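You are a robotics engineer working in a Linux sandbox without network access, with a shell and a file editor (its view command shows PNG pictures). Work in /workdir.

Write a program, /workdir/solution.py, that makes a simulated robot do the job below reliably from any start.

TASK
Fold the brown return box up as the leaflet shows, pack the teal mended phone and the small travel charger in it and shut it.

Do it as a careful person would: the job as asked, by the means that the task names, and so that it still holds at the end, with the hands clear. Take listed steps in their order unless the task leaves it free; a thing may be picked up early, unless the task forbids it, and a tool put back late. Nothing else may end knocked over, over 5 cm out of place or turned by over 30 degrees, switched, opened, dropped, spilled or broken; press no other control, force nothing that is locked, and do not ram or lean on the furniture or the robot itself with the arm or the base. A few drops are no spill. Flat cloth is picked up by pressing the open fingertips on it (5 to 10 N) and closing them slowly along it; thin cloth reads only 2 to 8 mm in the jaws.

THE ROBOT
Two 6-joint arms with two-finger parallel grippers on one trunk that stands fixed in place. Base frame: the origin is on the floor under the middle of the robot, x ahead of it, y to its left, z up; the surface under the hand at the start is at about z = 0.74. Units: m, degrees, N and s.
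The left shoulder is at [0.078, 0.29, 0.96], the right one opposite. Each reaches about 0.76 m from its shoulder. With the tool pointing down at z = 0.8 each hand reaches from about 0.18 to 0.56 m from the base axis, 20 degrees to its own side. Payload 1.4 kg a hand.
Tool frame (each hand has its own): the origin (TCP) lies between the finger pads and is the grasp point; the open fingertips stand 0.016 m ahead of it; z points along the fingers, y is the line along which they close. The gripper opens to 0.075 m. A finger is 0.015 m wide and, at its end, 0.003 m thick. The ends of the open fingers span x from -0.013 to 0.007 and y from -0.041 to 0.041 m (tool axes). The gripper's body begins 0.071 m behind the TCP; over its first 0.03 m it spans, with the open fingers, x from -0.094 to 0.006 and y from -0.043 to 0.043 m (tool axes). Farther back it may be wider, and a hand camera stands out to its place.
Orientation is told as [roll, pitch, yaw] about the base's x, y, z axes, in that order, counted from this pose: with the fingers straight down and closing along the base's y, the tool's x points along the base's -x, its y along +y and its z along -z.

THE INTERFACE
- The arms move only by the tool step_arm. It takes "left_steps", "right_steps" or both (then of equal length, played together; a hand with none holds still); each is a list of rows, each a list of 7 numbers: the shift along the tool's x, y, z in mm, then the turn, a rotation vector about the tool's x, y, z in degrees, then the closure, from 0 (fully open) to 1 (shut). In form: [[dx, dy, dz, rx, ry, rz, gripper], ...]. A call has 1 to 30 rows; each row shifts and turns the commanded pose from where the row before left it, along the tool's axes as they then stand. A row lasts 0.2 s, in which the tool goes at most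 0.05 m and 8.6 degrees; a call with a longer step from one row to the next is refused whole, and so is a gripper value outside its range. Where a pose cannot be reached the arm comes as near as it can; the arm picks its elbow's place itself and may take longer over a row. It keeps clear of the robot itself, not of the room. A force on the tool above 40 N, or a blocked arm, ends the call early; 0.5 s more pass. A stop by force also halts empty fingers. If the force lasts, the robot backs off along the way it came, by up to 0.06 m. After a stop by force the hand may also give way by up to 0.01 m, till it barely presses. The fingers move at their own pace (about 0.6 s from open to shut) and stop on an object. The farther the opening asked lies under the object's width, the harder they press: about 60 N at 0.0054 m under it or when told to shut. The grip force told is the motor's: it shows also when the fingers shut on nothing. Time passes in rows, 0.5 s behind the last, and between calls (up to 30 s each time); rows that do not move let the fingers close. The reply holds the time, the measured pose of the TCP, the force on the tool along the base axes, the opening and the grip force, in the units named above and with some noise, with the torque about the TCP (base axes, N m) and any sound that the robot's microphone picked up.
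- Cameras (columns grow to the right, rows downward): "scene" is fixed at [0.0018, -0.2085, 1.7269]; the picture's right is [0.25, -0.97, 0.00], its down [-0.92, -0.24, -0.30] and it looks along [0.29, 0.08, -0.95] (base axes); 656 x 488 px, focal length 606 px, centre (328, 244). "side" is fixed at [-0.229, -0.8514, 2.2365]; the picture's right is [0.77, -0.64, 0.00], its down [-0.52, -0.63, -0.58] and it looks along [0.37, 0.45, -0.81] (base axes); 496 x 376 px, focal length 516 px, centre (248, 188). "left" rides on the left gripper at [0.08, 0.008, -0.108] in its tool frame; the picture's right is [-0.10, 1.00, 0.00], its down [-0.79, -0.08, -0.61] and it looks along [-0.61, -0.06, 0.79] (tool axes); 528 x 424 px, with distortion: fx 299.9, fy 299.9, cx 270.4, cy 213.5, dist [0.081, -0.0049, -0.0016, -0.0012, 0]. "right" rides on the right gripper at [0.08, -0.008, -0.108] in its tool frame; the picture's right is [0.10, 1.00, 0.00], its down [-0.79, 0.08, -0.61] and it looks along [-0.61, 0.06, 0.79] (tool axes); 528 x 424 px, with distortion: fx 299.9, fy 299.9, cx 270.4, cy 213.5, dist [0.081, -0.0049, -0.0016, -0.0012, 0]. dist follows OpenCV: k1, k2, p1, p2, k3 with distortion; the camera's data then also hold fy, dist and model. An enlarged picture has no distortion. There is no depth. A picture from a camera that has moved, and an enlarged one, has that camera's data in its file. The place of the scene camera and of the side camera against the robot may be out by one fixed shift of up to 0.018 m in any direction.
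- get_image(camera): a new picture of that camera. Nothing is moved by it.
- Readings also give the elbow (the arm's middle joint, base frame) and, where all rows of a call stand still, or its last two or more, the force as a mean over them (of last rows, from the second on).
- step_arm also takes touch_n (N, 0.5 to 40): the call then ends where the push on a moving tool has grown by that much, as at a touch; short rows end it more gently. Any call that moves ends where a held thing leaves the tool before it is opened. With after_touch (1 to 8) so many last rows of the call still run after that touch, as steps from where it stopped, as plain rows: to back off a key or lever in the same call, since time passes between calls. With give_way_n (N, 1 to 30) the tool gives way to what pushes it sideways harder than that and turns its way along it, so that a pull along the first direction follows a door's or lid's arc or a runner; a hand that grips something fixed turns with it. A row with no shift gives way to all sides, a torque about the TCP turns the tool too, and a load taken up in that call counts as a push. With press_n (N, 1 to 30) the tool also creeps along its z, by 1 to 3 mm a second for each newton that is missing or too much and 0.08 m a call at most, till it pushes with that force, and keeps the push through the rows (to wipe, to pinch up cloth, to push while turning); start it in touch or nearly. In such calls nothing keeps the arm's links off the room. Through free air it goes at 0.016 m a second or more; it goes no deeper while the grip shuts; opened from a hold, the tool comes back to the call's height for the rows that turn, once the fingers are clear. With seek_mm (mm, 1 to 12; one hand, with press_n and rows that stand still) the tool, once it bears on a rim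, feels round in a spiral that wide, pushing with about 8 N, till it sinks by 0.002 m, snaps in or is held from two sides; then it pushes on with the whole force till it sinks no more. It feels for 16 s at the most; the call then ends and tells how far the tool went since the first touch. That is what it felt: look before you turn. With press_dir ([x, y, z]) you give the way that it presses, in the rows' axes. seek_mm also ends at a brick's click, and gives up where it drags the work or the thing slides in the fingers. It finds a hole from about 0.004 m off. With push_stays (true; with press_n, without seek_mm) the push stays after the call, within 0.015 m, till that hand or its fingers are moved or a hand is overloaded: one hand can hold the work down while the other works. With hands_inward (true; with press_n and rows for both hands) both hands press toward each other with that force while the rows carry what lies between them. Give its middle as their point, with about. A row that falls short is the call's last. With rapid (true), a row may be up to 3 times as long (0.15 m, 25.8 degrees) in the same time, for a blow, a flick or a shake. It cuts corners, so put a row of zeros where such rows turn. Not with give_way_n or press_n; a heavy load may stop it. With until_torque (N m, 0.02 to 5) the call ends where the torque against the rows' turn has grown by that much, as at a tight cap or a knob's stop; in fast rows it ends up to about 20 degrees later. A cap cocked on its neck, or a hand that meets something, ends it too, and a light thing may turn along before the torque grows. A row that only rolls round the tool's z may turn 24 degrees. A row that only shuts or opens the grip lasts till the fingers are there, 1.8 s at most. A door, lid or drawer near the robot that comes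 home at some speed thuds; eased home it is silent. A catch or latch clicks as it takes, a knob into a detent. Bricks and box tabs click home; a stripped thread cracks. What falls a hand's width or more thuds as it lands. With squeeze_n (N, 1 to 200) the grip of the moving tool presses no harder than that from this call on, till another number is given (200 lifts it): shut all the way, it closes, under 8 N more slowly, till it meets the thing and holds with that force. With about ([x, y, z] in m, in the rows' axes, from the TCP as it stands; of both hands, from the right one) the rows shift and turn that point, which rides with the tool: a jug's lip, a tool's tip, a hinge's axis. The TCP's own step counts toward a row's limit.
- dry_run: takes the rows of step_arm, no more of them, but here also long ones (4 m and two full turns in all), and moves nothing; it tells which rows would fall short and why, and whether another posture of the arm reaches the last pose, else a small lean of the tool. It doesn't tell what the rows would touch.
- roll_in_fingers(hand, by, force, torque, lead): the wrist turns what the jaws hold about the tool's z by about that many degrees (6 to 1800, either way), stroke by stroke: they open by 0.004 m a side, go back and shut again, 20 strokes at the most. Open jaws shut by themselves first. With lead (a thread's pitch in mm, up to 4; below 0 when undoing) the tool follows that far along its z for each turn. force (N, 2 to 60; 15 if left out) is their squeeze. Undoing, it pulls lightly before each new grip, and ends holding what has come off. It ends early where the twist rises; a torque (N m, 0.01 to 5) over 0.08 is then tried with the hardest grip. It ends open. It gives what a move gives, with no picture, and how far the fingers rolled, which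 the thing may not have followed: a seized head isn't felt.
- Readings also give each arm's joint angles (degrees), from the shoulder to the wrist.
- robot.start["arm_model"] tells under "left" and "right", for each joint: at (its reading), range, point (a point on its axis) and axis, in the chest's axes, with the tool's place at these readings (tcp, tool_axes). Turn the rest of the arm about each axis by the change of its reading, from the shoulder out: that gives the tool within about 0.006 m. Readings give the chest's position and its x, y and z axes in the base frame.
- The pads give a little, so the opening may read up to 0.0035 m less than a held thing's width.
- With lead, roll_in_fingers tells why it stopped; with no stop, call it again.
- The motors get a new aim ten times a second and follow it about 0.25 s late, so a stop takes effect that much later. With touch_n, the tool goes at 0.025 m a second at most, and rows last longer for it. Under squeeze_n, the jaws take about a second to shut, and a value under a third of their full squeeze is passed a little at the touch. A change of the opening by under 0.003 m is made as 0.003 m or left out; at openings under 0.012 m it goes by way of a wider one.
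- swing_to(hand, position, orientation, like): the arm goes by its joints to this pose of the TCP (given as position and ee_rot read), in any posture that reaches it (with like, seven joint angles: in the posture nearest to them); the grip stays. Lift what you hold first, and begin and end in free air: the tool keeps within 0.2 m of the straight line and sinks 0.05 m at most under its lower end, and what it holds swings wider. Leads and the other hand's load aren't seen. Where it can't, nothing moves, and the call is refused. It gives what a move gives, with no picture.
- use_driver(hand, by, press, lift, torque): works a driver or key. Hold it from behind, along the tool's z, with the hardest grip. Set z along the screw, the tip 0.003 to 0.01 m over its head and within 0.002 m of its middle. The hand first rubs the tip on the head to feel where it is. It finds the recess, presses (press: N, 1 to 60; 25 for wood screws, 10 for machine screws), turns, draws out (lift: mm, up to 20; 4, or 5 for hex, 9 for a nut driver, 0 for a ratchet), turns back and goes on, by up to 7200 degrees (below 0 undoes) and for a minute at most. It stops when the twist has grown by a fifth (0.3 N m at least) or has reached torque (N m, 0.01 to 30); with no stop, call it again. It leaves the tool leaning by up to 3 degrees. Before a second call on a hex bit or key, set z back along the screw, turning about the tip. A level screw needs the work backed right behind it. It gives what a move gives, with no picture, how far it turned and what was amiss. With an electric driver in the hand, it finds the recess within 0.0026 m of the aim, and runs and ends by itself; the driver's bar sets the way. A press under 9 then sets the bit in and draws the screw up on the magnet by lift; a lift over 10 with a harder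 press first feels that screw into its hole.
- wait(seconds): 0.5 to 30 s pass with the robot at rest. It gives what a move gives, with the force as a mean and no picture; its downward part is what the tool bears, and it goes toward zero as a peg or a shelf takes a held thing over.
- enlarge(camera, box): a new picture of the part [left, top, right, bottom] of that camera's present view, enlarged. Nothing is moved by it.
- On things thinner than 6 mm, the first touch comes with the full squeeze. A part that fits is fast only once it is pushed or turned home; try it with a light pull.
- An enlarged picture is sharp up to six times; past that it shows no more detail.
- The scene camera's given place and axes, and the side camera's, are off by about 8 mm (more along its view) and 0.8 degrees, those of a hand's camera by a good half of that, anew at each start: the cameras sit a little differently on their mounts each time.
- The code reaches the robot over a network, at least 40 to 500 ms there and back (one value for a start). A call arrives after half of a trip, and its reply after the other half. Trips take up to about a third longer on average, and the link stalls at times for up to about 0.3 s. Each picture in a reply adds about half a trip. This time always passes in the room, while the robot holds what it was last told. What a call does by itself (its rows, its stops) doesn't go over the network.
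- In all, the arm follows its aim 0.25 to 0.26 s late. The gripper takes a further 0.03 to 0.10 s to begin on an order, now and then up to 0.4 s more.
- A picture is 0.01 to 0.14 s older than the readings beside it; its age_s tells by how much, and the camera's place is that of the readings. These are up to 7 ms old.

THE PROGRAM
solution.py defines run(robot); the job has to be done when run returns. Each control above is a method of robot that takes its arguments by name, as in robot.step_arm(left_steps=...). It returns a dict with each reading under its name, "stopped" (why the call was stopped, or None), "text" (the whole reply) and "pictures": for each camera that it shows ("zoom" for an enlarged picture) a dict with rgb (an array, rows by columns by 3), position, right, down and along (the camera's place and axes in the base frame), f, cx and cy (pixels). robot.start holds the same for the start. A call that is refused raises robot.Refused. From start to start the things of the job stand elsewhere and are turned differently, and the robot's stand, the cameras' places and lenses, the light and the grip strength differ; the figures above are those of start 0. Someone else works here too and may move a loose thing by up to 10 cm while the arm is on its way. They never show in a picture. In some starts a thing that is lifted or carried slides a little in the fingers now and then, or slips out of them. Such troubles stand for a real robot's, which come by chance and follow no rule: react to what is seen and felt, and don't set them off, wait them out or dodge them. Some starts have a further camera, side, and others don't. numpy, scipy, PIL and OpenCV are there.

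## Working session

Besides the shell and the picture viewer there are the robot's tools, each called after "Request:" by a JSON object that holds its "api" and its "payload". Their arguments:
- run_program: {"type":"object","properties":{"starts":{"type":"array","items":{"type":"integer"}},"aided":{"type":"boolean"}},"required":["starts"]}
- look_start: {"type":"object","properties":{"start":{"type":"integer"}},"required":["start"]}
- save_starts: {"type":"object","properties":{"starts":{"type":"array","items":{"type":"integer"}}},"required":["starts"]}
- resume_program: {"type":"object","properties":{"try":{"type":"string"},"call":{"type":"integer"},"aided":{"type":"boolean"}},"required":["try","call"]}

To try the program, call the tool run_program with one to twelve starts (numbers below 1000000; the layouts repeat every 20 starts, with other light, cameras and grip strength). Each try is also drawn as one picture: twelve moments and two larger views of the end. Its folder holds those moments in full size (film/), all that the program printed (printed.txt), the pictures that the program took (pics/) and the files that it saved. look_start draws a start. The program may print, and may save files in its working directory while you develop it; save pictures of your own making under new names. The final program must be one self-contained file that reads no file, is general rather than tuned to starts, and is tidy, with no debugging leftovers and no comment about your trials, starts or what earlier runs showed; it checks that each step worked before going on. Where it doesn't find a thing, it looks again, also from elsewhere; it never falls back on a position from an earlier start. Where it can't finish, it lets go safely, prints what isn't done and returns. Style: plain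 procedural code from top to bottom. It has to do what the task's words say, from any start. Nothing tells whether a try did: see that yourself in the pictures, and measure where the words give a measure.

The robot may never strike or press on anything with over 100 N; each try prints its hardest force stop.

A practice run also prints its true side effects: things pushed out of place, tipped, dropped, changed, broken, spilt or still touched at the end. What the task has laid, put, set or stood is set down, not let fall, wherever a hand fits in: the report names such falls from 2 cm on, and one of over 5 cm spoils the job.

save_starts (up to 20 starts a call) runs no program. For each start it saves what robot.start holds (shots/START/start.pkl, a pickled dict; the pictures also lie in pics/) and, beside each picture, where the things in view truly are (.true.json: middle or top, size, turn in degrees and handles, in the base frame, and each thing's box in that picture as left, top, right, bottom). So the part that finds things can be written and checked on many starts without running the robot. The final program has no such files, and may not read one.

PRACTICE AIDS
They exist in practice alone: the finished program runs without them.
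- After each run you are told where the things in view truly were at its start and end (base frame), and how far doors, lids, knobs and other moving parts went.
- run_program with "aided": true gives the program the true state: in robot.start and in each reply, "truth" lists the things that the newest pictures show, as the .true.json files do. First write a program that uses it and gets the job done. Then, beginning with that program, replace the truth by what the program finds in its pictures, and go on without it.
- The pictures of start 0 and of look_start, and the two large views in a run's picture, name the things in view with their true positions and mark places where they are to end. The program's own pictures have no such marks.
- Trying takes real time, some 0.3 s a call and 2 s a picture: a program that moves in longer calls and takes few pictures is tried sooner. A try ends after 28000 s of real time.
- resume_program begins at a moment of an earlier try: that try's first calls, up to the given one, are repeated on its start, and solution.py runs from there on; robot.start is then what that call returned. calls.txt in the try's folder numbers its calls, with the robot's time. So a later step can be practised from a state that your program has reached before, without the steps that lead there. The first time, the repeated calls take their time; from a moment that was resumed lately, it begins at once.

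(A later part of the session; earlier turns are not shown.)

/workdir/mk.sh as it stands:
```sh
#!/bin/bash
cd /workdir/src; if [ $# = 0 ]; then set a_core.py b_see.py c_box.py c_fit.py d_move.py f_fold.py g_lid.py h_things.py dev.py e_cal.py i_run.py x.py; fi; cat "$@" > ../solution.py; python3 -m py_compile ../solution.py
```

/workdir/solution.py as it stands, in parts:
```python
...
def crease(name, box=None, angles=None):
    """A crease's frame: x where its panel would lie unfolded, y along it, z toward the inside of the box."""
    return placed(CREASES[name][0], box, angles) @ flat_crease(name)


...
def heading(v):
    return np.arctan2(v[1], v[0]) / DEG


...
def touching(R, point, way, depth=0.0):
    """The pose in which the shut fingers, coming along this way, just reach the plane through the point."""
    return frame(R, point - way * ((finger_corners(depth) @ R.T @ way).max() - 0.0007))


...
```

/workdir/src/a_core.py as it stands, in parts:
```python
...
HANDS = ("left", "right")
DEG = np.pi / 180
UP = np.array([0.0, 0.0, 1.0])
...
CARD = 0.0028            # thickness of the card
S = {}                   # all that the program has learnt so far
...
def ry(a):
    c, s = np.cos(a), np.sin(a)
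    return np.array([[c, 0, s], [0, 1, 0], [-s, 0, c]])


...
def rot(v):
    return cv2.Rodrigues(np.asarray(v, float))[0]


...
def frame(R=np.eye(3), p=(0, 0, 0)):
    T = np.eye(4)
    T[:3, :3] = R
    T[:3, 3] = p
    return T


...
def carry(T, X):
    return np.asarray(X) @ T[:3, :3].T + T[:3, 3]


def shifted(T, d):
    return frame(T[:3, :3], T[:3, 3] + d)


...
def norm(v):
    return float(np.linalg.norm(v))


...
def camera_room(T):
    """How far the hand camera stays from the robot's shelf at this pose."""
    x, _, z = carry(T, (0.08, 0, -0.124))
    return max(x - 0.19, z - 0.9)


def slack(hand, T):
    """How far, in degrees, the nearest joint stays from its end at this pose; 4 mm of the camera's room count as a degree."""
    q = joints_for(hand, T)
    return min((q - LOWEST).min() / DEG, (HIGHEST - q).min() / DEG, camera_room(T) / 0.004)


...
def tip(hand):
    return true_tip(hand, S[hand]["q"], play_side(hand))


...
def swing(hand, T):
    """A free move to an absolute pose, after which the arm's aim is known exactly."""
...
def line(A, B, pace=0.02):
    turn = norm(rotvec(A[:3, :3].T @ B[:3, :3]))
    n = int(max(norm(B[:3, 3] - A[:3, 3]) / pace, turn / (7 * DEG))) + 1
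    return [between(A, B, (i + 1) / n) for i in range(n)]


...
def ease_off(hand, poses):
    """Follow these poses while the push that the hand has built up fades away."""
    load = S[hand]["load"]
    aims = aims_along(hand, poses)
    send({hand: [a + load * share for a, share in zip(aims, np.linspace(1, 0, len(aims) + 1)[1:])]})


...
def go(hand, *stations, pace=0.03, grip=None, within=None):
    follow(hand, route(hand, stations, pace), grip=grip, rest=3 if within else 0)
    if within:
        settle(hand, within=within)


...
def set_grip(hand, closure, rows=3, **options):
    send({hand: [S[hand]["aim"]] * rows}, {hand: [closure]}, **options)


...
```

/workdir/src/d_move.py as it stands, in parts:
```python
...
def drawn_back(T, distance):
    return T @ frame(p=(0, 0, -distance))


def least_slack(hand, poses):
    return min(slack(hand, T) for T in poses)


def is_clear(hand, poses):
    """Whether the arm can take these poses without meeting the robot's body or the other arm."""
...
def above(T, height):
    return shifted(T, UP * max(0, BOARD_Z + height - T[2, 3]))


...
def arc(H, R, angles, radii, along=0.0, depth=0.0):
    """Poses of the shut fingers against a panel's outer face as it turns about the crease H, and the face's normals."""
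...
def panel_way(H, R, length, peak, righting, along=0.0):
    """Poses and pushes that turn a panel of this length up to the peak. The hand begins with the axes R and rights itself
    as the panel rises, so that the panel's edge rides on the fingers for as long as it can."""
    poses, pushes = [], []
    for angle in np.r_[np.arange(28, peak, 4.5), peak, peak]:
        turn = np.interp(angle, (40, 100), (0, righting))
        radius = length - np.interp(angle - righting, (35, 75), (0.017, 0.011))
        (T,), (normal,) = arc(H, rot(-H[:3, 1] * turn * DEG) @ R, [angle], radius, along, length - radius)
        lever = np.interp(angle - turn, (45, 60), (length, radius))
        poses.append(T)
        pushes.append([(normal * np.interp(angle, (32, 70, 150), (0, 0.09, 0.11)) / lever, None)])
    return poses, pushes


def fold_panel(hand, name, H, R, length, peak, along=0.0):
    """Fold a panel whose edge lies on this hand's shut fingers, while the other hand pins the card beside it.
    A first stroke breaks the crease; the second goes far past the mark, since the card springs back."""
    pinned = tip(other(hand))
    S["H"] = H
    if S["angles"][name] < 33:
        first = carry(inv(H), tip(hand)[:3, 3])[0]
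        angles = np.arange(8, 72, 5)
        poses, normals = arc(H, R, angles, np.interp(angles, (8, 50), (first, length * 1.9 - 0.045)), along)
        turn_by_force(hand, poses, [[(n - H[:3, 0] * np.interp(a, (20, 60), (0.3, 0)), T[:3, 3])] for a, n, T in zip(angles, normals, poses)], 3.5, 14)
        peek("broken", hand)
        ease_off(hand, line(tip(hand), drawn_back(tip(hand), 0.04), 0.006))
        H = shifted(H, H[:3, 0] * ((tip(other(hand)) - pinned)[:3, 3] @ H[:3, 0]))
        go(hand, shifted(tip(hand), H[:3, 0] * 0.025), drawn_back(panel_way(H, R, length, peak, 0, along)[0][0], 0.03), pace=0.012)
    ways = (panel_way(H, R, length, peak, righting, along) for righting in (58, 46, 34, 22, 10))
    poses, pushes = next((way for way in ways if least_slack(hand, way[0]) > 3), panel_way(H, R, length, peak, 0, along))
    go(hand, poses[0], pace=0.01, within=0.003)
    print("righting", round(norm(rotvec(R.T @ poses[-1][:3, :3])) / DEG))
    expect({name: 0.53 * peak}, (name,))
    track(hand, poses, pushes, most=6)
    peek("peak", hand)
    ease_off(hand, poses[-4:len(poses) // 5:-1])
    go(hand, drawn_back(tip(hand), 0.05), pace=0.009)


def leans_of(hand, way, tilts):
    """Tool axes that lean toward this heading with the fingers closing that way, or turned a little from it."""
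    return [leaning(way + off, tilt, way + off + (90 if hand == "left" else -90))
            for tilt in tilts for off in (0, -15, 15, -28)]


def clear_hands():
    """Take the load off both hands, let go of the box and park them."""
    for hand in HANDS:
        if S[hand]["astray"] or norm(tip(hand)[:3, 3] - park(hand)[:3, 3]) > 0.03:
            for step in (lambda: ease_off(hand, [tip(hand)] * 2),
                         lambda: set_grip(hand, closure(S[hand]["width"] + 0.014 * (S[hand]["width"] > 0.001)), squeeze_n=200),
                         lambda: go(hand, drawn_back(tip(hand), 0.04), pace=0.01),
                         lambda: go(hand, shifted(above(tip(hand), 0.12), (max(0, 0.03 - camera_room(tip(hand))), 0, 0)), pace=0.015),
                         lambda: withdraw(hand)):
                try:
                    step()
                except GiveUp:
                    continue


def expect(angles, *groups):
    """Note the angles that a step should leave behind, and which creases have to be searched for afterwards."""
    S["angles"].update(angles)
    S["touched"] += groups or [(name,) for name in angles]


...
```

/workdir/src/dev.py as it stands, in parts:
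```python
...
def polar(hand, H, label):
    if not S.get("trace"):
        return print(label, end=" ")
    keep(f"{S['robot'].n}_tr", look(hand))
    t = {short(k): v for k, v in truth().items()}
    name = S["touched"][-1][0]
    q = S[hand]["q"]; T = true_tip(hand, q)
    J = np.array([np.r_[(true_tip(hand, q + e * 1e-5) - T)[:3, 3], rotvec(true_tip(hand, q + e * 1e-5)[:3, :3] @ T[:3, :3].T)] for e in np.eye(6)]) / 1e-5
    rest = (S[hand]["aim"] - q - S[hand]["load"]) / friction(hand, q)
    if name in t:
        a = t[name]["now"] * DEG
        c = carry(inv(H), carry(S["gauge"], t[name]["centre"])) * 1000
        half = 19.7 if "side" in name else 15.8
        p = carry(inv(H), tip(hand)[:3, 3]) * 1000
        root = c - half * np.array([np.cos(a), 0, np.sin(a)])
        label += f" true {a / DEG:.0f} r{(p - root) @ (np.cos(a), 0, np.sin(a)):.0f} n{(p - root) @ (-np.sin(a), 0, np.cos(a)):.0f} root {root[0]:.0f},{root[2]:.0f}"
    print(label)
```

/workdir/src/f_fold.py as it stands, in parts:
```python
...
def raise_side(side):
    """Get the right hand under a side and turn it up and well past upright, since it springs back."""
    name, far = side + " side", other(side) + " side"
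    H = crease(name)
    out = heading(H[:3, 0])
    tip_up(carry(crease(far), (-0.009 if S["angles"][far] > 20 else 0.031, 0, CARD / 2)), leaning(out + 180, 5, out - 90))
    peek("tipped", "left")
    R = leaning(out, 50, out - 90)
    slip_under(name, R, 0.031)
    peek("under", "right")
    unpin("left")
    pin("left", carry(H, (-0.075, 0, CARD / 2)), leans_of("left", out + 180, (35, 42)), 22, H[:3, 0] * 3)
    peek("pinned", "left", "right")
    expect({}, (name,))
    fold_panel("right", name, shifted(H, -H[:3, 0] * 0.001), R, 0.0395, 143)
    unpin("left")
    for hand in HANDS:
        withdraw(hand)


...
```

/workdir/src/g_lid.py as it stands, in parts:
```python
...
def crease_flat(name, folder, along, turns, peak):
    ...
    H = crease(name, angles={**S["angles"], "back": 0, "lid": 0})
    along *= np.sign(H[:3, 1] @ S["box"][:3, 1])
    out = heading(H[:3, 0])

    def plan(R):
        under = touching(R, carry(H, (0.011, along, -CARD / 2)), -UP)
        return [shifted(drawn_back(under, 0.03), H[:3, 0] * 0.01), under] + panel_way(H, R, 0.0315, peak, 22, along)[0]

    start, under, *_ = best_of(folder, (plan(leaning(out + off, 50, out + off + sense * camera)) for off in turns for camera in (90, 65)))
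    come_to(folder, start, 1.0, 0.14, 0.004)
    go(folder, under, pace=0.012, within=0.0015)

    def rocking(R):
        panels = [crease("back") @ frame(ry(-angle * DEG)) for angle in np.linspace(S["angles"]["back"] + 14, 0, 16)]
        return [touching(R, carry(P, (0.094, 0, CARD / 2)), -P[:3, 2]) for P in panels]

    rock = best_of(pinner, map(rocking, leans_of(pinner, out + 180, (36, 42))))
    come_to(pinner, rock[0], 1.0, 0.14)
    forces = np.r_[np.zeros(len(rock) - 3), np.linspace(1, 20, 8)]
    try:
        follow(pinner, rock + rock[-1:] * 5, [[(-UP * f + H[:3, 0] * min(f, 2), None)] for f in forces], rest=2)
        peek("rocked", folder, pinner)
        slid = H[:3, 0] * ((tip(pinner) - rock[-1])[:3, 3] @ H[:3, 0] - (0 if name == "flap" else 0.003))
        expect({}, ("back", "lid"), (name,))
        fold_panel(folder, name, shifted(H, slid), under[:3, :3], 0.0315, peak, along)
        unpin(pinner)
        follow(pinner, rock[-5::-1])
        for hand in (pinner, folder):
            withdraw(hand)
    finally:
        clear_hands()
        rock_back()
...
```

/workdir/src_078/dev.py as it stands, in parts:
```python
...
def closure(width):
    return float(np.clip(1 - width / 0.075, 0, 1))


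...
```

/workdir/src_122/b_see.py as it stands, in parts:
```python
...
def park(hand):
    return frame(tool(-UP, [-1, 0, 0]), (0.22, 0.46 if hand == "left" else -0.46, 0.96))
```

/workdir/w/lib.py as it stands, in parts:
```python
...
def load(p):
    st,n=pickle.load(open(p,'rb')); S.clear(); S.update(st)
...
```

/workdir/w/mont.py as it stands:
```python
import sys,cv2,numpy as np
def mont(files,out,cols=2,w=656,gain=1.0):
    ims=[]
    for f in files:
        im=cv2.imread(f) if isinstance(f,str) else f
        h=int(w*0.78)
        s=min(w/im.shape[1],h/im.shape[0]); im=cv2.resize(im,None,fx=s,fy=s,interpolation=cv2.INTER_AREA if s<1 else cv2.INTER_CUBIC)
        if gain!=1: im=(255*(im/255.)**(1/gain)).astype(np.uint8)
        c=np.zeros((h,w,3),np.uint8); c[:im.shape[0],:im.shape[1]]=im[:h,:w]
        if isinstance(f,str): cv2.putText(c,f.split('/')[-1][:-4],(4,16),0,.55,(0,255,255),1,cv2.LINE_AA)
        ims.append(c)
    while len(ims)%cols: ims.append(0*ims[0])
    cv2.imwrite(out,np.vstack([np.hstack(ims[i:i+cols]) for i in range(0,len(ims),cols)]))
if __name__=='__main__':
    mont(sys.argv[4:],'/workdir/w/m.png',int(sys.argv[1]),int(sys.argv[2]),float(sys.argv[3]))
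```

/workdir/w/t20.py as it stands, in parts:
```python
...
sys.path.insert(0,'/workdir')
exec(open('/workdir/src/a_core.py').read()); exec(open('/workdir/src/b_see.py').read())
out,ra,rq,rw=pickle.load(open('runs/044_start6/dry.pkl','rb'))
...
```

View /workdir/w/m.png

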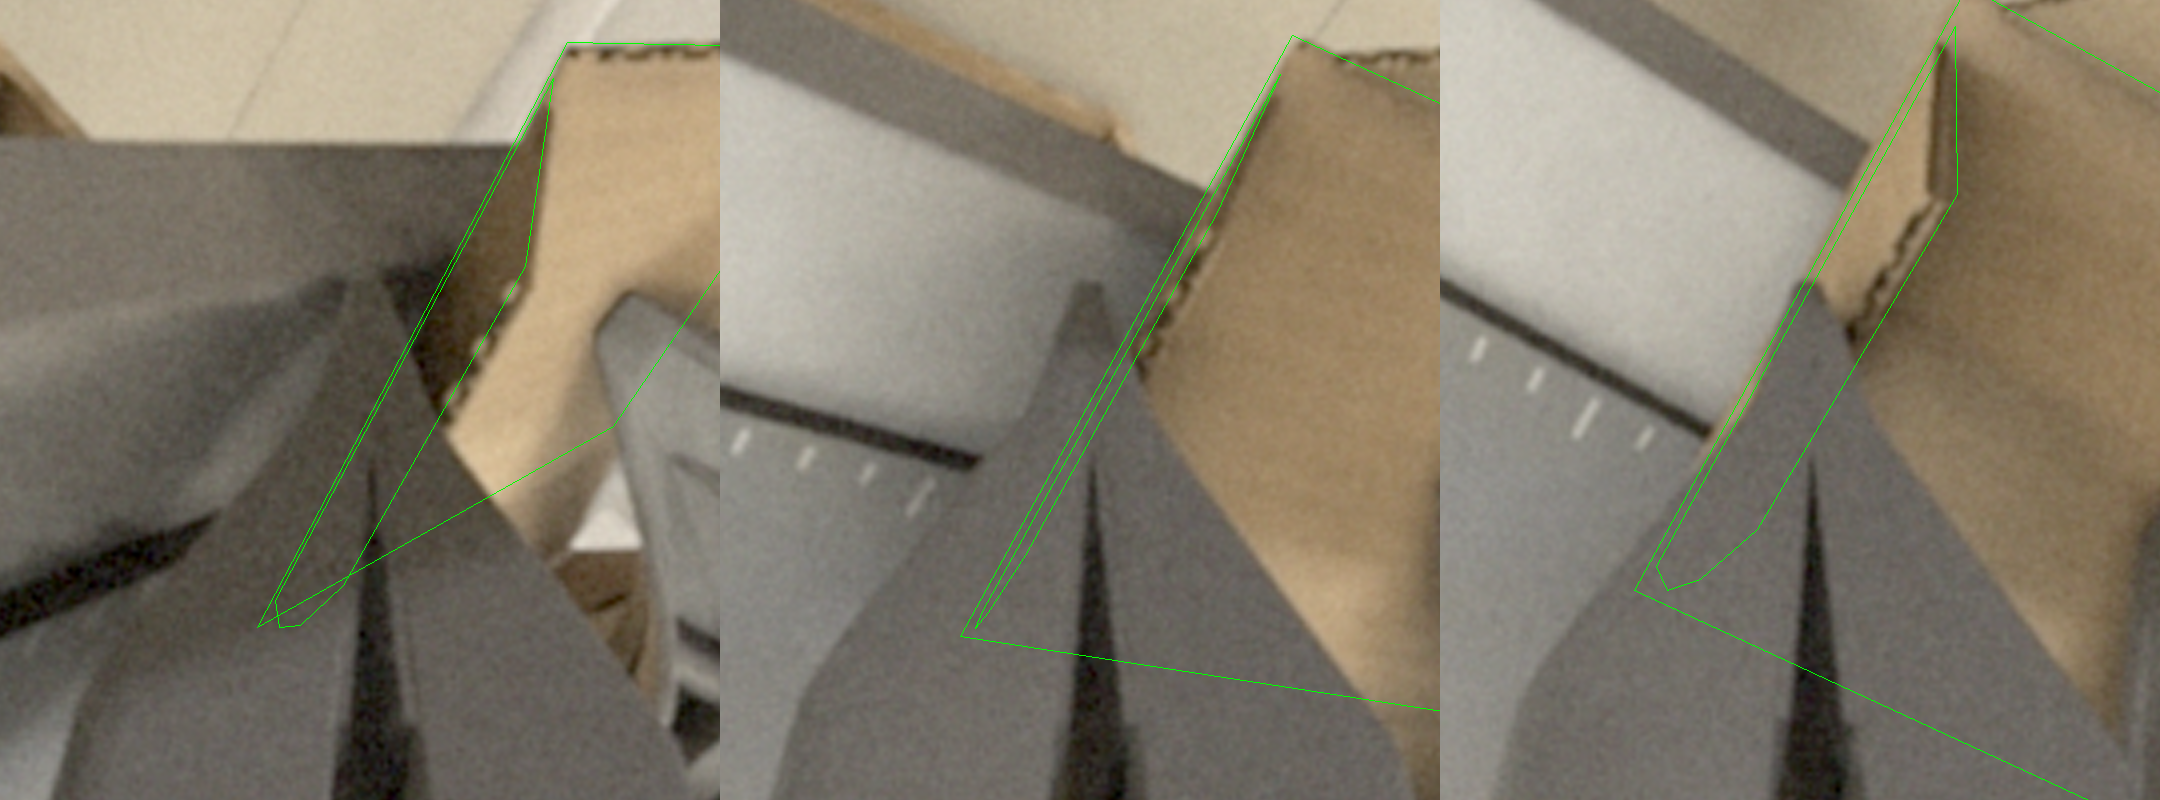

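```bash
cd /workdir && python3 - <<'EOF'
p='src/d_move.py'; s=open(p).read()
s=s.replace('''    ways = (panel_way(H, R, length, peak, righting, along) for righting in (58, 46, 34, 22, 10))
    poses, pushes = next((way for way in ways if least_slack(hand, way[0]) > 3), panel_way(H, R, length, peak, 0, along))
''','''    for righting in (52, 40, 28, 14, 0):
        poses, pushes = panel_way(H, R, length, peak, righting, along)
        if least_slack(hand, poses) > 3 and is_clear(hand, [shifted(T, -H[:3, 0] * 0.025) for T in poses]):
            break
''')
s=s.replace('''    ease_off(hand, poses[-4:len(poses) // 5:-1])
    go(hand, drawn_back(tip(hand), 0.05), pace=0.009)
''','''    T = frame(poses[-1][:3, :3], carry(H, (0, along, length + 0.008)))
    ease_off(hand, line(poses[-1], T, 0.004))
    go(hand, shifted(T, UP * 0.02 + H[:3, 0] * 0.03), pace=0.01)
''')
a=s.index('def clear_hands'); b=s.index('def expect')
s=s[:a]+'''def clear_hands():
    """Take the load off both hands, let go of the box and park them; the hand that pins it goes last."""
    busy = [hand for hand in HANDS if S[hand]["astray"] or norm((tip(hand) - park(hand))[:3, 3]) > 0.03]
    busy.sort(key=lambda hand: norm(S[hand]["load"]))
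    letting_go = (lambda hand: ease_off(hand, [tip(hand)] * 2),
                  lambda hand: set_grip(hand, closure(S[hand]["width"] + 0.014 * (S[hand]["width"] > 0.001)), squeeze_n=200),
                  lambda hand: go(hand, drawn_back(tip(hand), 0.04), pace=0.01),
                  lambda hand: go(hand, shifted(above(tip(hand), 0.12), (max(0, 0.03 - camera_room(tip(hand))), 0, 0)), pace=0.015))
    parking = (withdraw, lambda hand: swing(hand, park(hand)))
    for hand, step in [*itertools.product(busy, letting_go), *itertools.product(busy, parking)]:
        try:
            step(hand)
        except (GiveUp, S["robot"].Refused):
            continue


'''+s[b:]
open(p,'w').write(s)
p='src/f_fold.py'; s=open(p).read()
s=s.replace('leans_of("left", out + 180, (35, 42)), 22','leans_of("left", out + 180, (40, 30)), 22')
open(p,'w').write(s)
p='src/g_lid.py'; s=open(p).read()
s=s.replace("for off in turns for camera in (90, 65)))","for off in turns for camera in (95, 80, 65)), 3)")
s=s.replace("leans_of(pinner, out + 180, (36, 42))","leans_of(pinner, out + 180, (44, 36))")
s=s.replace('''        slid = H[:3, 0] * ((tip(pinner) - rock[-1])[:3, 3] @ H[:3, 0] - (0 if name == "flap" else 0.003))
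''','''        slid = H[:3, 0] * (0.002 if name == "flap" else -0.005 * (S["angles"][name] < 33))
''')
open(p,'w').write(s)
s=open('src/dev.py').read()
s=s.replace('''        half = 19.7''','''        half = 19.7''')
open('src/dev.py','w').write(s)
EOF
./mk.sh
```

```text
(no output)
```

Request:
{"api": "resume_program", "payload": {"try": "115_start8", "call": 464, "aided": true}}

```text
start 8: the program ran to its end; ended at 1068 s after 176 calls; force stops 0; side effects: none; picture: runs/132_start8/film.png
truly, at the start (base frame, m): brown return box middle [0.536, 0.14, 0.747], turned 144.0 degrees; teal mended phone middle [0.603, -0.223, 0.754], turned 87.0 degrees; brown return box inside top [0.535, 0.139, 0.749], turned 144.0 degrees; small travel charger middle [0.392, -0.221, 0.757], turned -114.0 degrees; brown return box right front ear middle [0.502, 0.266, 0.747], turned to -0.0 degrees (shut 90.0, open 0.0); brown return box right side middle [0.454, 0.2, 0.747], turned to 0.0 degrees (shut 90.0, open 0.0); brown return box right back ear middle [0.407, 0.134, 0.747], turned to 0.0 degrees (shut 90.0, open 0.0); brown return box wall top middle [0.597, 0.224, 0.747], turned to -0.0 degrees (shut 90.0, open 0.0); brown return box front wall middle [0.583, 0.206, 0.747], turned to -0.0 degrees (shut 90.0, open 0.0); brown return box inner wall middle [0.61, 0.243, 0.747], turned to -0.0 degrees (shut 90.0, open 0.0); brown return box right lid wing middle [0.368, 0.064, 0.747], turned to 0.0 degrees (shut 90.0, open 0.0)
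truly, at the end (base frame, m): brown return box middle [0.455, 0.098, 0.747], turned 96.0 degrees; teal mended phone middle [0.603, -0.223, 0.754], turned 87.0 degrees; brown return box inside top [0.453, 0.098, 0.749], turned 96.0 degrees; small travel charger middle [0.392, -0.221, 0.757], turned -114.0 degrees; brown return box right lid wing middle [0.303, 0.175, 0.802], turned to 1.5 degrees (shut 90.0, open 0.0); brown return box lid flap middle [0.273, 0.08, 0.844], turned to 82.7 degrees (shut 90.0, open 0.0); brown return box right back ear middle [0.389, 0.152, 0.768], turned to 86.4 degrees (shut 90.0, open 0.0); brown return box right side middle [0.447, 0.18, 0.767], turned to 88.0 degrees (shut 90.0, open 0.0); brown return box lid middle [0.314, 0.084, 0.8], turned to -1.9 degrees (shut 90.0, open 0.0)
truly, parts that move: brown return box right front ear turns from 90 (shut) to 0 (open) degrees: -0 at the start, -0 to -0 on the way, -0 at the end; brown return box right side turns from 90 (shut) to 0 (open) degrees: 0 at the start, 0 to 88.7 on the way, 88 at the end; brown return box right back ear turns from 90 (shut) to 0 (open) degrees: 0 at the start, 0 to 92.2 on the way, 86.4 at the end; brown return box wall top turns from 90 (shut) to 0 (open) degrees: -0 at the start, -0 to 79.5 on the way, 79.5 at the end; brown return box front wall turns from 90 (shut) to 0 (open) degrees: -0 at the start, -0 to 89.3 on the way, 89.3 at the end; brown return box inner wall turns from 90 (shut) to 0 (open) degrees: -0 at the start, -0 to 99.3 on the way, 99.3 at the end; brown return box right lid wing turns from 90 (shut) to 0 (open) degrees: 0 at the start, 0 to 1.7 on the way, 1.5 at the end; brown return box lid flap turns from 90 (shut) to 0 (open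) degrees: 1.4 at the start, 1.4 to 144.2 on the way, 82.7 at the end
rocked l[  6 231  -7] w0 Fz-3 r[ -2 152  -1] w0 Fz21 box-1+16-1t39 | bk 39, Lside 88, lid 4, flap 17, Rside 88 
force 10.5
broken l[  3 223  11] w0 Fz-7 box-1+18-2t42 | bk 42, Lside 88, flap 64, Rside 88 
righting 52
[ 0  4 -3] true 35 r13 n-9 root 1,-1
[-1  3 -1] true 53 r13 n-7 root 0,-0
[-1  3 -2] true 68 r13 n-5 root 1,-1
[-1  0  1] true 81 r16 n-4 root 1,-1
[0 0 1] true 93 r16 n-4 root 2,-0
[ 0 -3  3] true 103 r21 n-3 root 1,-1
[ 0 -3  3] true 113 r23 n-3 root 1,-1
[-4 -3 -2] true 140 r23 n-1 root 2,-1
[-2 -3  0] true 141 r23 n-1 root 1,-0
[-3 -4  0] true 144 r24 n-1 root 1,-1
peak l[  4 199  14] w0 Fz3 box-1+18-2t41 | bk 41, Lside 88, flap 144, Rside 88 
545 flap 344,45,-3 flap 76(83!)
563 move t 454,82,90
rocked r[-95 161  -7] w0 Fz-4 l[  2 153  -6] w0 Fz24 box+9+6+4t35 | bk 39, Lwing 39, Lside 88, lid -11, flap 83, Rside 88 
force 8.4
broken r[-65 160  38] w0 Fz-2 box+10+7+4t34 | bk 38, Lwing 47, Lside 88, lid -11, flap 83, Rside 88 
righting 52
[ 3  0 -5] true 50 r11 n-9 root 5,-4
[ 4  0 -4] true 66 r12 n-7 root 6,-5
[ 3 -1 -3] true 84 r13 n-6 root 7,-5
[-27   4  18] true 54 r15 n41 root 5,-5
[-16   5   4] true 54 r10 n28 root 5,-5
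[-6  0 -1] true 54 r10 n23 root 5,-5
[-2  1 -3] true 54 r9 n23 root 5,-5
[ 5 -2 -5] true 54 r7 n20 root 5,-5
[ 8 -1 -4] true 54 r4 n20 root 5,-5
[ 8  0 -5] true 54 r-2 n19 root 5,-5
[ 8  1 -2] true 54 r-3 n20 root 5,-5
[ 7 -1 -2] true 54 r-3 n21 root 5,-5
peak r[-59 167   4] w0 Fz1 box+12+9+5t33 | bk 36, Lwing 54, Lside 88, lid -11, flap 83, Rside 88 
640 left w 457,96,95 bk 32 Lwing 54 RbkE 85(86)
NOT DONE: could not left wing
```

```bash
cd /workdir && sed -i 's/leans_of(pinner, out + 180, (44, 36))/leans_of(pinner, out + 180, (31, 36))/' src/g_lid.py && ./mk.sh
```

```text
(no output)
```

Request:
{"api": "resume_program", "payload": {"try": "115_start8", "call": 464, "aided": true}}

```text
start 8: the program ran to its end; ended at 1068 s after 178 calls; force stops 0; side effects: none; picture: runs/133_start8/film.png
truly, at the start (base frame, m): brown return box middle [0.536, 0.14, 0.747], turned 144.0 degrees; teal mended phone middle [0.603, -0.223, 0.754], turned 87.0 degrees; brown return box inside top [0.535, 0.139, 0.749], turned 144.0 degrees; small travel charger middle [0.392, -0.221, 0.757], turned -114.0 degrees; brown return box right front ear middle [0.502, 0.266, 0.747], turned to -0.0 degrees (shut 90.0, open 0.0); brown return box right side middle [0.454, 0.2, 0.747], turned to 0.0 degrees (shut 90.0, open 0.0); brown return box right back ear middle [0.407, 0.134, 0.747], turned to 0.0 degrees (shut 90.0, open 0.0); brown return box wall top middle [0.597, 0.224, 0.747], turned to -0.0 degrees (shut 90.0, open 0.0); brown return box front wall middle [0.583, 0.206, 0.747], turned to -0.0 degrees (shut 90.0, open 0.0); brown return box inner wall middle [0.61, 0.243, 0.747], turned to -0.0 degrees (shut 90.0, open 0.0); brown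 return box right lid wing middle [0.368, 0.064, 0.747], turned to 0.0 degrees (shut 90.0, open 0.0)
truly, at the end (base frame, m): brown return box middle [0.453, 0.093, 0.747], turned 92.0 degrees; teal mended phone middle [0.603, -0.223, 0.754], turned 87.0 degrees; brown return box inside top [0.452, 0.092, 0.749], turned 92.0 degrees; small travel charger middle [0.392, -0.221, 0.757], turned -114.0 degrees; brown return box right lid wing middle [0.318, 0.178, 0.816], turned to 1.4 degrees (shut 90.0, open 0.0); brown return box lid flap middle [0.293, 0.086, 0.867], turned to 77.8 degrees (shut 90.0, open 0.0); brown return box right back ear middle [0.393, 0.15, 0.767], turned to 91.7 degrees (shut 90.0, open 0.0); brown return box lid middle [0.323, 0.087, 0.814], turned to 7.8 degrees (shut 90.0, open 0.0); brown return box right side middle [0.45, 0.174, 0.767], turned to 88.6 degrees (shut 90.0, open 0.0)
truly, parts that move: brown return box right front ear turns from 90 (shut) to 0 (open) degrees: -0 at the start, -0 to -0 on the way, -0 at the end; brown return box right side turns from 90 (shut) to 0 (open) degrees: 0 at the start, 0 to 88.7 on the way, 88.6 at the end; brown return box right back ear turns from 90 (shut) to 0 (open) degrees: 0 at the start, 0 to 92.2 on the way, 91.7 at the end; brown return box wall top turns from 90 (shut) to 0 (open) degrees: -0 at the start, -0 to 79.5 on the way, 79.5 at the end; brown return box front wall turns from 90 (shut) to 0 (open) degrees: -0 at the start, -0 to 89.3 on the way, 89.3 at the end; brown return box inner wall turns from 90 (shut) to 0 (open) degrees: -0 at the start, -0 to 99.3 on the way, 99.3 at the end; brown return box right lid wing turns from 90 (shut) to 0 (open) degrees: 0 at the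 start, 0 to 1.5 on the way, 1.4 at the end; brown return box lid flap turns from 90 (shut) to 0 (open) degrees: 1.4 at the start, 1.4 to 137 on the way, 77.8 at the end
rocked l[  3 231  -7] w0 Fz-3 r[ -3 151  -4] w0 Fz21 box+0+18-1t44 | bk 37, Lside 88, lid 7, flap 27, Rside 89 
force 9.1
broken l[  1 224  11] w0 Fz-4 box+0+18-1t44 | bk 37, Lside 88, lid 7, flap 59, Rside 89 
righting 52
[ 0  2 -2] true 35 r15 n-9 root -1,-0
[ 0  2 -2] true 48 r14 n-7 root -1,-0
[-1  2 -2] true 64 r14 n-6 root -0,-1
[-1  1 -1] true 79 r14 n-5 root -0,-1
[-1  1  1] true 93 r16 n-4 root -1,-0
[ 0 -1  2] true 102 r20 n-3 root -0,-1
[ 0 -2  1] true 112 r21 n-3 root -0,-1
[-1 -2  0] true 130 r22 n-2 root -0,-1
[ 0 -2  1] true 135 r22 n-2 root -0,-1
[-1 -2  1] true 137 r22 n-1 root 0,-0
peak l[  2 200  16] w0 Fz4 box+0+19-1t44 | bk 37, Lside 88, lid 7, flap 137, Rside 89 
545 flap 345,45,-1 bk 44(36!) flap 64(78!)
562 move t 455,85,90 flap 64(78!)
rocked r[-93 167  -6] w0 Fz0 l[  3 157  -6] w0 Fz25 box+3+22+1t51 | bk 37, Lwing 38, Lside 88, lid 7, flap 78, Rside 89 
force 7.7
broken r[-81 166  15] w0 Fz-3 box+2+25+1t53 | bk 38, Lwing 71, Lside 88, lid 8, flap 78, Rside 89 
    fall short: row 18, 19, 20 (row 18: the arm would meet the other arm; short by 0.004 m and 0.0 degrees; no clear posture reaches the last pose from here; it does with the tool turned by [11.0, 10.0, 0.0] degrees about the base axe
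righting 40
[ 2  0 -3] true 50 r13 n-7 root 4,-5
[ 3 -1 -2] true 65 r15 n-5 root 5,-6
[ 1 -1  0] true 86 r18 n-4 root 6,-6
[-11   0   6] true 116 r27 n-2 root 6,-6
[-15   3   8] true 62 r20 n29 root 4,-6
[-15   7   4] true 62 r15 n33 root 5,-6
[ 2  0 -3] true 62 r15 n20 root 5,-6
[ 7 -2 -5] true 62 r12 n17 root 5,-6
[ 9 -2 -6] true 62 r7 n17 root 5,-6
[10 -1 -5] true 62 r2 n17 root 5,-6
[11 -3 -5] true 62 r-1 n15 root 5,-6
[ 7 -1 -5] true 62 r-3 n18 root 5,-6
peak r[-59 167   0] w0 Fz1 box+4+28+2t54 | bk 39, Lwing 62, Lside 88, lid 8, flap 78, Rside 89 
642 left w 456,90,92 flap 64(78!) Lwing 64
NOT DONE: could not left wing
```

```bash
cd /workdir && python3 - <<'EOF'
p='src/d_move.py'; s=open(p).read()
s=s.replace('''        turn = np.interp(angle, (40, 100), (0, righting))
        radius = length - np.interp(angle - righting, (35, 75), (0.017, 0.011))
        (T,), (normal,) = arc(H, rot(-H[:3, 1] * turn * DEG) @ R, [angle], radius, along, length - radius)
        lever = np.interp(angle - turn, (45, 60), (length, radius))
        poses.append(T)
        pushes.append([(normal * np.interp(angle, (32, 70, 150), (0, 0.09, 0.11)) / lever, None)])
''','''        turn = np.clip(angle - 30, 0, righting)
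        radius = length - np.interp(angle - righting, (35, 90), (0.016, 0.012))
        (T,), _ = arc(H, rot(-H[:3, 1] * turn * DEG) @ R, [angle], radius, along, length - radius)
        force = np.interp(angle, (32, 70, 150), (0, 0.085, 0.1)) / np.interp(angle - turn, (45, 75), (length, radius))
        poses.append(T)
        pushes.append([(H[:3, :3] @ ry(-(angle + 18) * DEG) @ UP * force, None)])
''')
s=s.replace("for righting in (52, 40, 28, 14, 0):","for righting in (58, 50, 42, 28, 14, 0):").replace("-H[:3, 0] * 0.025) for T in poses]","-H[:3, 0] * 0.02) for T in poses]")
open(p,'w').write(s)
p='src/g_lid.py'; s=open(p).read()
s=s.replace('''slid = H[:3, 0] * (0.002 if name == "flap" else -0.005 * (S["angles"][name] < 33))''','''slid = H[:3, 0] * 0.002 if name == "flap" else -H[:3, 0] * 0.001 - UP * 0.003''')
s=s.replace("carry(P, (0.094, 0, CARD / 2)), -P[:3, 2])","carry(P, (0.094, 0, CARD / 2)) - H[:3, 0] * 0.015 * (name != \"flap\"), -P[:3, 2])")
open(p,'w').write(s)
EOF
./mk.sh
```

```text
(no output)
```

Request:
{"api": "resume_program", "payload": {"try": "133_start8", "call": 562, "aided": true}}

```text
start 8: the program ran to its end; ended at 1143 s after 124 calls; force stops 1, the hardest at 40 N; side effects: none; picture: runs/134_start8/film.png
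truly, at the start (base frame, m): brown return box middle [0.536, 0.14, 0.747], turned 144.0 degrees; teal mended phone middle [0.603, -0.223, 0.754], turned 87.0 degrees; brown return box inside top [0.535, 0.139, 0.749], turned 144.0 degrees; small travel charger middle [0.392, -0.221, 0.757], turned -114.0 degrees; brown return box right front ear middle [0.502, 0.266, 0.747], turned to -0.0 degrees (shut 90.0, open 0.0); brown return box right side middle [0.454, 0.2, 0.747], turned to 0.0 degrees (shut 90.0, open 0.0); brown return box right back ear middle [0.407, 0.134, 0.747], turned to 0.0 degrees (shut 90.0, open 0.0); brown return box wall top middle [0.597, 0.224, 0.747], turned to -0.0 degrees (shut 90.0, open 0.0); brown return box front wall middle [0.583, 0.206, 0.747], turned to -0.0 degrees (shut 90.0, open 0.0); brown return box inner wall middle [0.61, 0.243, 0.747], turned to -0.0 degrees (shut 90.0, open 0.0); brown return box right lid wing middle [0.368, 0.064, 0.747], turned to 0.0 degrees (shut 90.0, open 0.0)
truly, at the end (base frame, m): brown return box middle [0.477, 0.09, 0.747], turned 95.0 degrees; teal mended phone middle [0.603, -0.223, 0.754], turned 87.0 degrees; brown return box inside top [0.475, 0.09, 0.749], turned 95.0 degrees; small travel charger middle [0.392, -0.221, 0.757], turned -114.0 degrees; brown return box right lid wing middle [0.327, 0.168, 0.803], turned to 13.4 degrees (shut 90.0, open 0.0); brown return box lid flap middle [0.292, 0.074, 0.842], turned to 76.2 degrees (shut 90.0, open 0.0); brown return box right back ear middle [0.414, 0.145, 0.768], turned to 91.0 degrees (shut 90.0, open 0.0); brown return box right side middle [0.47, 0.172, 0.767], turned to 88.1 degrees (shut 90.0, open 0.0); brown return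 box lid middle [0.335, 0.078, 0.798], turned to -2.1 degrees (shut 90.0, open 0.0)
truly, parts that move: brown return box right front ear turns from 90 (shut) to 0 (open) degrees: -0 at the start, -0 to -0 on the way, -0 at the end; brown return box right side turns from 90 (shut) to 0 (open) degrees: 0 at the start, 0 to 88.7 on the way, 88.1 at the end; brown return box right back ear turns from 90 (shut) to 0 (open) degrees: 0 at the start, 0 to 92.2 on the way, 91 at the end; brown return box wall top turns from 90 (shut) to 0 (open) degrees: -0 at the start, -0 to 79.5 on the way, 79.5 at the end; brown return box front wall turns from 90 (shut) to 0 (open) degrees: -0 at the start, -0 to 89.3 on the way, 89.3 at the end; brown return box inner wall turns from 90 (shut) to 0 (open) degrees: -0 at the start, -0 to 99.3 on the way, 99.3 at the end; brown return box right lid wing turns from 90 (shut) to 0 (open) degrees: 0 at the start, 0 to 28.9 on the way, 13.4 at the end; brown return box lid flap turns from 90 (shut) to 0 (open) degrees: 1.4 at the start, 1.4 to 137 on the way, 76.2 at the end
rocked r[-93 164  -7] w0 Fz-3 l[ 17 156  -5] w0 Fz22 box+8+10+4t41 | bk 40, Lwing 40, Lside 88, lid -6, flap 78, Rside 88 
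force 9.1
broken r[-82 164  14] w0 Fz-2 box+7+9+3t37 | bk 36, Lwing 58, Lside 88, lid -7, flap 78, Rside 88 
    fall short: row 18, 19, 20 (row 18: the arm would meet the other arm; short by 0.003 m and 0.0 degrees; no clear posture reaches the last pose from here; it does with the tool turned by [11.0, 10.0, -1.0] degrees about the base ax
righting 50
[-1  1  2] true 48 r14 n-7 root 1,-2
[-2  0  0] true 62 r14 n-7 root 1,-2
[-2 -1  0] true 74 r15 n-7 root 1,-3
[-1 -1 -1] true 82 r16 n-8 root 2,-2
[ 7  0 -1] true 84 r18 n-9 root 2,-2
[ 6  0 -2] true 99 r16 n-5 root 2,-2
[ 9 -1 -2] true 102 r16 n-4 root 3,-2
[10 -1 -2] true 110 r16 n-2 root 3,-2
[10 -1 -2] true 127 r16 n-1 root 3,-2
[ 9 -2 -1] true 143 r16 n-0 root 3,-2
[ 8 -1  0] true 154 r17 n1 root 4,-1
[ 6 -1 -1] true 159 r17 n1 root 3,-1
peak r[-63 167   1] w0 Fz4 box+10+11+4t37 | bk 36, Lwing 163, Lside 88, lid -6, flap 78, Rside 88 
641 left w 458,96,94 bk 32 flap 65(78!) Lwing 90
rocked l[100 164  -7] w0 Fz-1 r[-21 152  -6] w0 Fz23 box-14+2-2t39 | bk 35, Lwing 91, Lside 88, flap 78, Rwing 12, Rside 88 
STOP stopped in row 2 (right hand): the force on the tool passed its limit  [-1.6, -0.1, 0.2] [-0.6, -1.2, 0.4]
Could not right wing this time: stopped in row 2 (right hand): the force on the tool passed its limit at 40 N (the readings are from after the stop); the commanded pose is now the measured one
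686 right  479,88,94 flap 66(76!) Rwing 9(13)
NOT DONE: could not right wing
```

```bash
cd /workdir && python3 w/mont.py 3 520 0.6 $(ls runs/133_start8/p_5[7-9]*_rocked.png) $(ls runs/134_start8/p_*_rocked.png) && python3 - <<'EOF'
import sys,pickle; sys.path.insert(0,'/workdir')
from solution import *
import solution as s
st,n=pickle.load(open('runs/133_start8/ck_562.pkl','rb')); S.update(st)
for name,pinner in (("left wing","left"),("right wing","right")):
    H = crease(name, angles={**S["angles"], "back": 0, "lid": 0}); out=heading(H[:3,0])
    for off in (0,0.015):
        def rocking(R):
            panels = [crease("back") @ frame(ry(-angle * DEG)) for angle in np.linspace(S["angles"]["back"] + 14, 0, 16)]
            return [touching(R, carry(P, (0.094, 0, CARD / 2))-H[:3,0]*off, -P[:3, 2]) for P in panels]
        print(name,off,[round(least_slack(pinner,rocking(R)),1) for R in leans_of(pinner,out+180,(31,36,44))])
EOF
```

```text
left wing 0 [np.float64(7.5), np.float64(12.3), np.float64(4.0), np.float64(17.3), np.float64(7.5), np.float64(12.9), np.float64(3.4), np.float64(18.4), np.float64(7.5), np.float64(13.7), np.float64(2.6), np.float64(19.9)]
left wing 0.015 [np.float64(7.5), np.float64(12.3), np.float64(4.0), np.float64(17.3), np.float64(7.5), np.float64(12.9), np.float64(3.4), np.float64(18.4), np.float64(7.5), np.float64(13.8), np.float64(2.6), np.float64(20.0)]
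right wing 0 [np.float64(7.4), np.float64(4.0), np.float64(12.2), np.float64(2.3), np.float64(7.4), np.float64(3.4), np.float64(12.8), np.float64(1.2), np.float64(7.4), np.float64(2.5), np.float64(13.6), np.float64(-0.4)]
right wing 0.015 [np.float64(7.4), np.float64(3.9), np.float64(12.2), np.float64(2.3), np.float64(7.4), np.float64(3.4), np.float64(12.8), np.float64(1.2), np.float64(7.4), np.float64(2.5), np.float64(13.6), np.float64(-0.4)]
```

View /workdir/w/m.png

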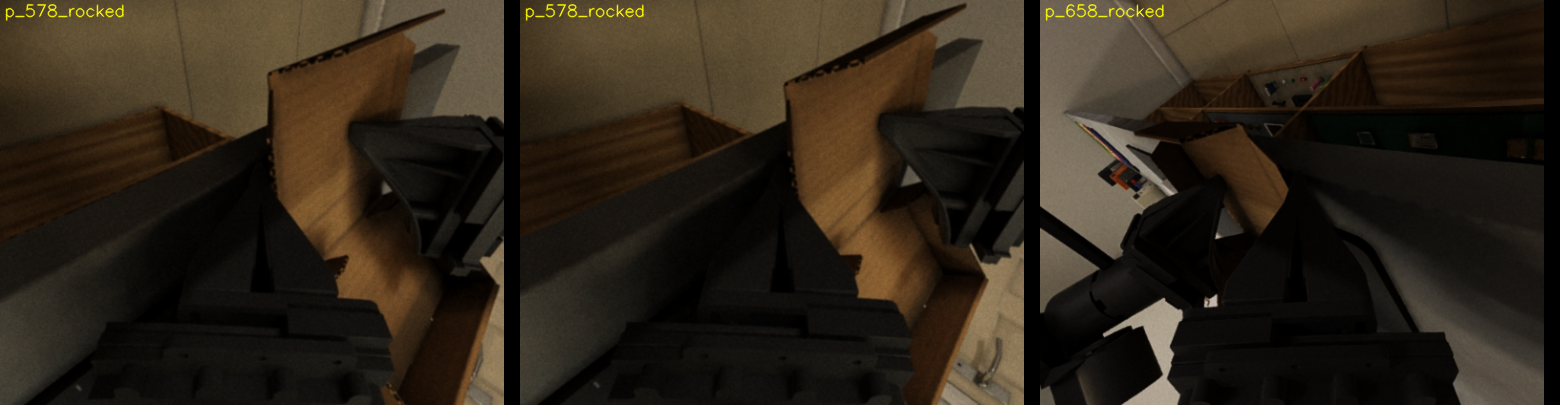

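```bash
cd /workdir && python3 - <<'EOF'
p='src/d_move.py'; s=open(p).read()
s=s.replace("(first, length * 1.9 - 0.045)","(first, length - 0.012)").replace("angles, normals, poses)], 3.5, 14)","angles, normals, poses)], 3.5, 11.5)")
s=s.replace("np.arange(8, 72, 5)","np.arange(8, 66, 5)")
open(p,'w').write(s)
p='src/g_lid.py'; s=open(p).read()
s=s.replace("carry(P, (0.094, 0, CARD / 2)) - H[:3, 0] * 0.015 * (name != \"flap\"), -P[:3, 2])","carry(P, (0.097, 0, CARD / 2)), -P[:3, 2])")
s=s.replace("leans_of(pinner, out + 180, (31, 36))))","leans_of(pinner, out + 180 - sense * 12 * (name != \"flap\"), (31, 36))), 3)")
open(p,'w').write(s)
p='src/a_core.py'; s=open(p).read()
s=s.replace("camera_room(T) / 0.004","camera_room(T) / 0.002").replace("4 mm of the camera's room","2 mm of the camera's room")
open(p,'w').write(s)
EOF
./mk.sh; grep -n "sense" src/g_lid.py
```

```text
52:    pinner, sense = other(folder), -SIDES[folder]
61:    start, under, *_ = best_of(folder, (plan(leaning(out + off, 50, out + off + sense * camera)) for off in turns for camera in (95, 80, 65)), 3)
69:    rock = best_of(pinner, map(rocking, leans_of(pinner, out + 180 - sense * 12 * (name != "flap"), (31, 36))), 3)
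```

Request:
{"api": "resume_program", "payload": {"try": "133_start8", "call": 562, "aided": true}}

```text
start 8: the program ran to its end; ended at 1149 s after 132 calls; force stops 1, the hardest at 40 N; side effects: none; picture: runs/135_start8/film.png
truly, at the start (base frame, m): brown return box middle [0.536, 0.14, 0.747], turned 144.0 degrees; teal mended phone middle [0.603, -0.223, 0.754], turned 87.0 degrees; brown return box inside top [0.535, 0.139, 0.749], turned 144.0 degrees; small travel charger middle [0.392, -0.221, 0.757], turned -114.0 degrees; brown return box right front ear middle [0.502, 0.266, 0.747], turned to -0.0 degrees (shut 90.0, open 0.0); brown return box right side middle [0.454, 0.2, 0.747], turned to 0.0 degrees (shut 90.0, open 0.0); brown return box right back ear middle [0.407, 0.134, 0.747], turned to 0.0 degrees (shut 90.0, open 0.0); brown return box wall top middle [0.597, 0.224, 0.747], turned to -0.0 degrees (shut 90.0, open 0.0); brown return box front wall middle [0.583, 0.206, 0.747], turned to -0.0 degrees (shut 90.0, open 0.0); brown return box inner wall middle [0.61, 0.243, 0.747], turned to -0.0 degrees (shut 90.0, open 0.0); brown return box right lid wing middle [0.368, 0.064, 0.747], turned to 0.0 degrees (shut 90.0, open 0.0)
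truly, at the end (base frame, m): brown return box middle [0.472, 0.182, 0.747], turned 131.0 degrees; teal mended phone middle [0.603, -0.223, 0.754], turned 87.0 degrees; brown return box inside top [0.471, 0.181, 0.749], turned 131.0 degrees; small travel charger middle [0.392, -0.221, 0.757], turned -114.0 degrees; brown return box right lid wing middle [0.313, 0.162, 0.815], turned to 20.7 degrees (shut 90.0, open 0.0); brown return box right side middle [0.418, 0.243, 0.767], turned to 88.6 degrees (shut 90.0, open 0.0); brown return box right back ear middle [0.389, 0.188, 0.767], turned to 90.0 degrees (shut 90.0, open 0.0); brown return box lid flap middle [0.344, 0.069, 0.863], turned to 62.1 degrees (shut 90.0, open 0.0); brown return box wall top middle [0.516, 0.22, 0.787], turned to 79.5 degrees (shut 90.0, open 0.0); brown return box lid middle [0.371, 0.093, 0.81], turned to 7.3 degrees (shut 90.0, open 0.0); brown return box inner wall middle [0.513, 0.218, 0.769], turned to 99.3 degrees (shut 90.0, open 0.0); brown return box front wall middle [0.519, 0.222, 0.767], turned to 89.3 degrees (shut 90.0, open 0.0); brown return box back wall middle [0.414, 0.131, 0.759], turned to 36.3 degrees (shut 90.0, open 0.0)
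truly, parts that move: brown return box right front ear turns from 90 (shut) to 0 (open) degrees: -0 at the start, -0 to -0 on the way, -0 at the end; brown return box right side turns from 90 (shut) to 0 (open) degrees: 0 at the start, 0 to 88.7 on the way, 88.6 at the end; brown return box right back ear turns from 90 (shut) to 0 (open) degrees: 0 at the start, 0 to 91.9 on the way, 90 at the end; brown return box wall top turns from 90 (shut) to 0 (open) degrees: -0 at the start, -0 to 79.5 on the way, 79.5 at the end; brown return box front wall turns from 90 (shut) to 0 (open) degrees: -0 at the start, -0 to 89.3 on the way, 89.3 at the end; brown return box inner wall turns from 90 (shut) to 0 (open) degrees: -0 at the start, -0 to 99.3 on the way, 99.3 at the end; brown return box right lid wing turns from 90 (shut) to 0 (open) degrees: 0 at the start, 0 to 46 on the way, 20.7 at the end; brown return box lid flap turns from 90 (shut) to 0 (open) degrees: 77.9 at the start, 57.7 to 77.9 on the way, 62.1 at the end
SHORT ["left row 19 (row 19: the arm would meet the robot's body; short by 0.007 m and 2.0 degrees)"]
rocked r[-93 168  -7] w0 Fz-1 l[  2 160  -3] w0 Fz11 box+5+20+2t50 | bk 36, Lwing 32, Lside 88, lid 6, flap 78, Rside 89 
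force 7.0
broken r[-87 167  12] w0 Fz-6 box+4+22+2t51 | bk 36, Lwing 83, Lside 88, lid 7, flap 78, Rside 89 
    fall short: row 14, 15, 16, 17, 18, 19, 20 (row 14: the arm would meet the other arm; short by 0.006 m and 1.0 degrees; no clear posture reaches the last pose from here; it does with the tool turned by [1.0, 15.0, -2.0] degrees ab
    fall short: row 20 (row 20: the arm would meet the other arm; short by 0.004 m and 0.0 degrees; no clear posture reaches the last pose from here; it does with the tool turned by [1.0, 15.0, 0.0] degrees about the base axes)
righting 42
[-1  0  1] true 47 r14 n-8 root 1,-2
[-1 -1 -1] true 59 r15 n-8 root 0,-3
[-1  0  0] true 73 r15 n-7 root 1,-2
[ 3  0 -2] true 79 r17 n-8 root 2,-3
[ 7  0 -3] true 85 r17 n-7 root 1,-3
[ 7 -1 -3] true 93 r17 n-4 root 2,-3
[ 8 -1 -4] true 102 r17 n-3 root 2,-3
[ 9 -1 -3] true 116 r16 n-2 root 3,-3
[ 8 -2 -2] true 130 r17 n-1 root 3,-2
[ 6 -2 -1] true 149 r18 n1 root 3,-2
[ 6 -1  0] true 157 r18 n1 root 3,-2
[ 1 -2  0] true 163 r22 n-0 root 3,-2
peak r[-58 168   2] w0 Fz3 box+6+23+3t51 | bk 37, Lwing 164, Lside 88, lid 6, flap 78, Rside 89 
645 left w 458,92,93 bk 35 flap 64(78!) Lwing 88
SHORT ["right row 19 (row 19: the arm would meet the robot's body; short by 0.012 m and 2.0 degrees)"]
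rocked l[ 91 164  -7] w0 Fz-3 r[ -3 159  -3] w0 Fz12 box-5+21-2t49 | bk 36, Lwing 90, Lside 88, lid 6, flap 78, Rwing 37, Rside 89 
force 4.2
broken l[ 86 171  11] w0 Fz-3 box+65-21+27t48 | bk 36, Lwing 90, Lside 88, lid 6, flap 70, Rwing 21, Rside 89 
STOP stopped in row 2 (right hand): the force on the tool passed its limit  [0.9, 0.0, -0.9] [0.5, -0.5, 0.9]
Could not right wing this time: stopped in row 2 (right hand): the force on the tool passed its limit at 40 N (the readings are from after the stop); the commanded pose is now the measured one
694 right  475,180,131 Rwing 18(21)
NOT DONE: could not right wing
```

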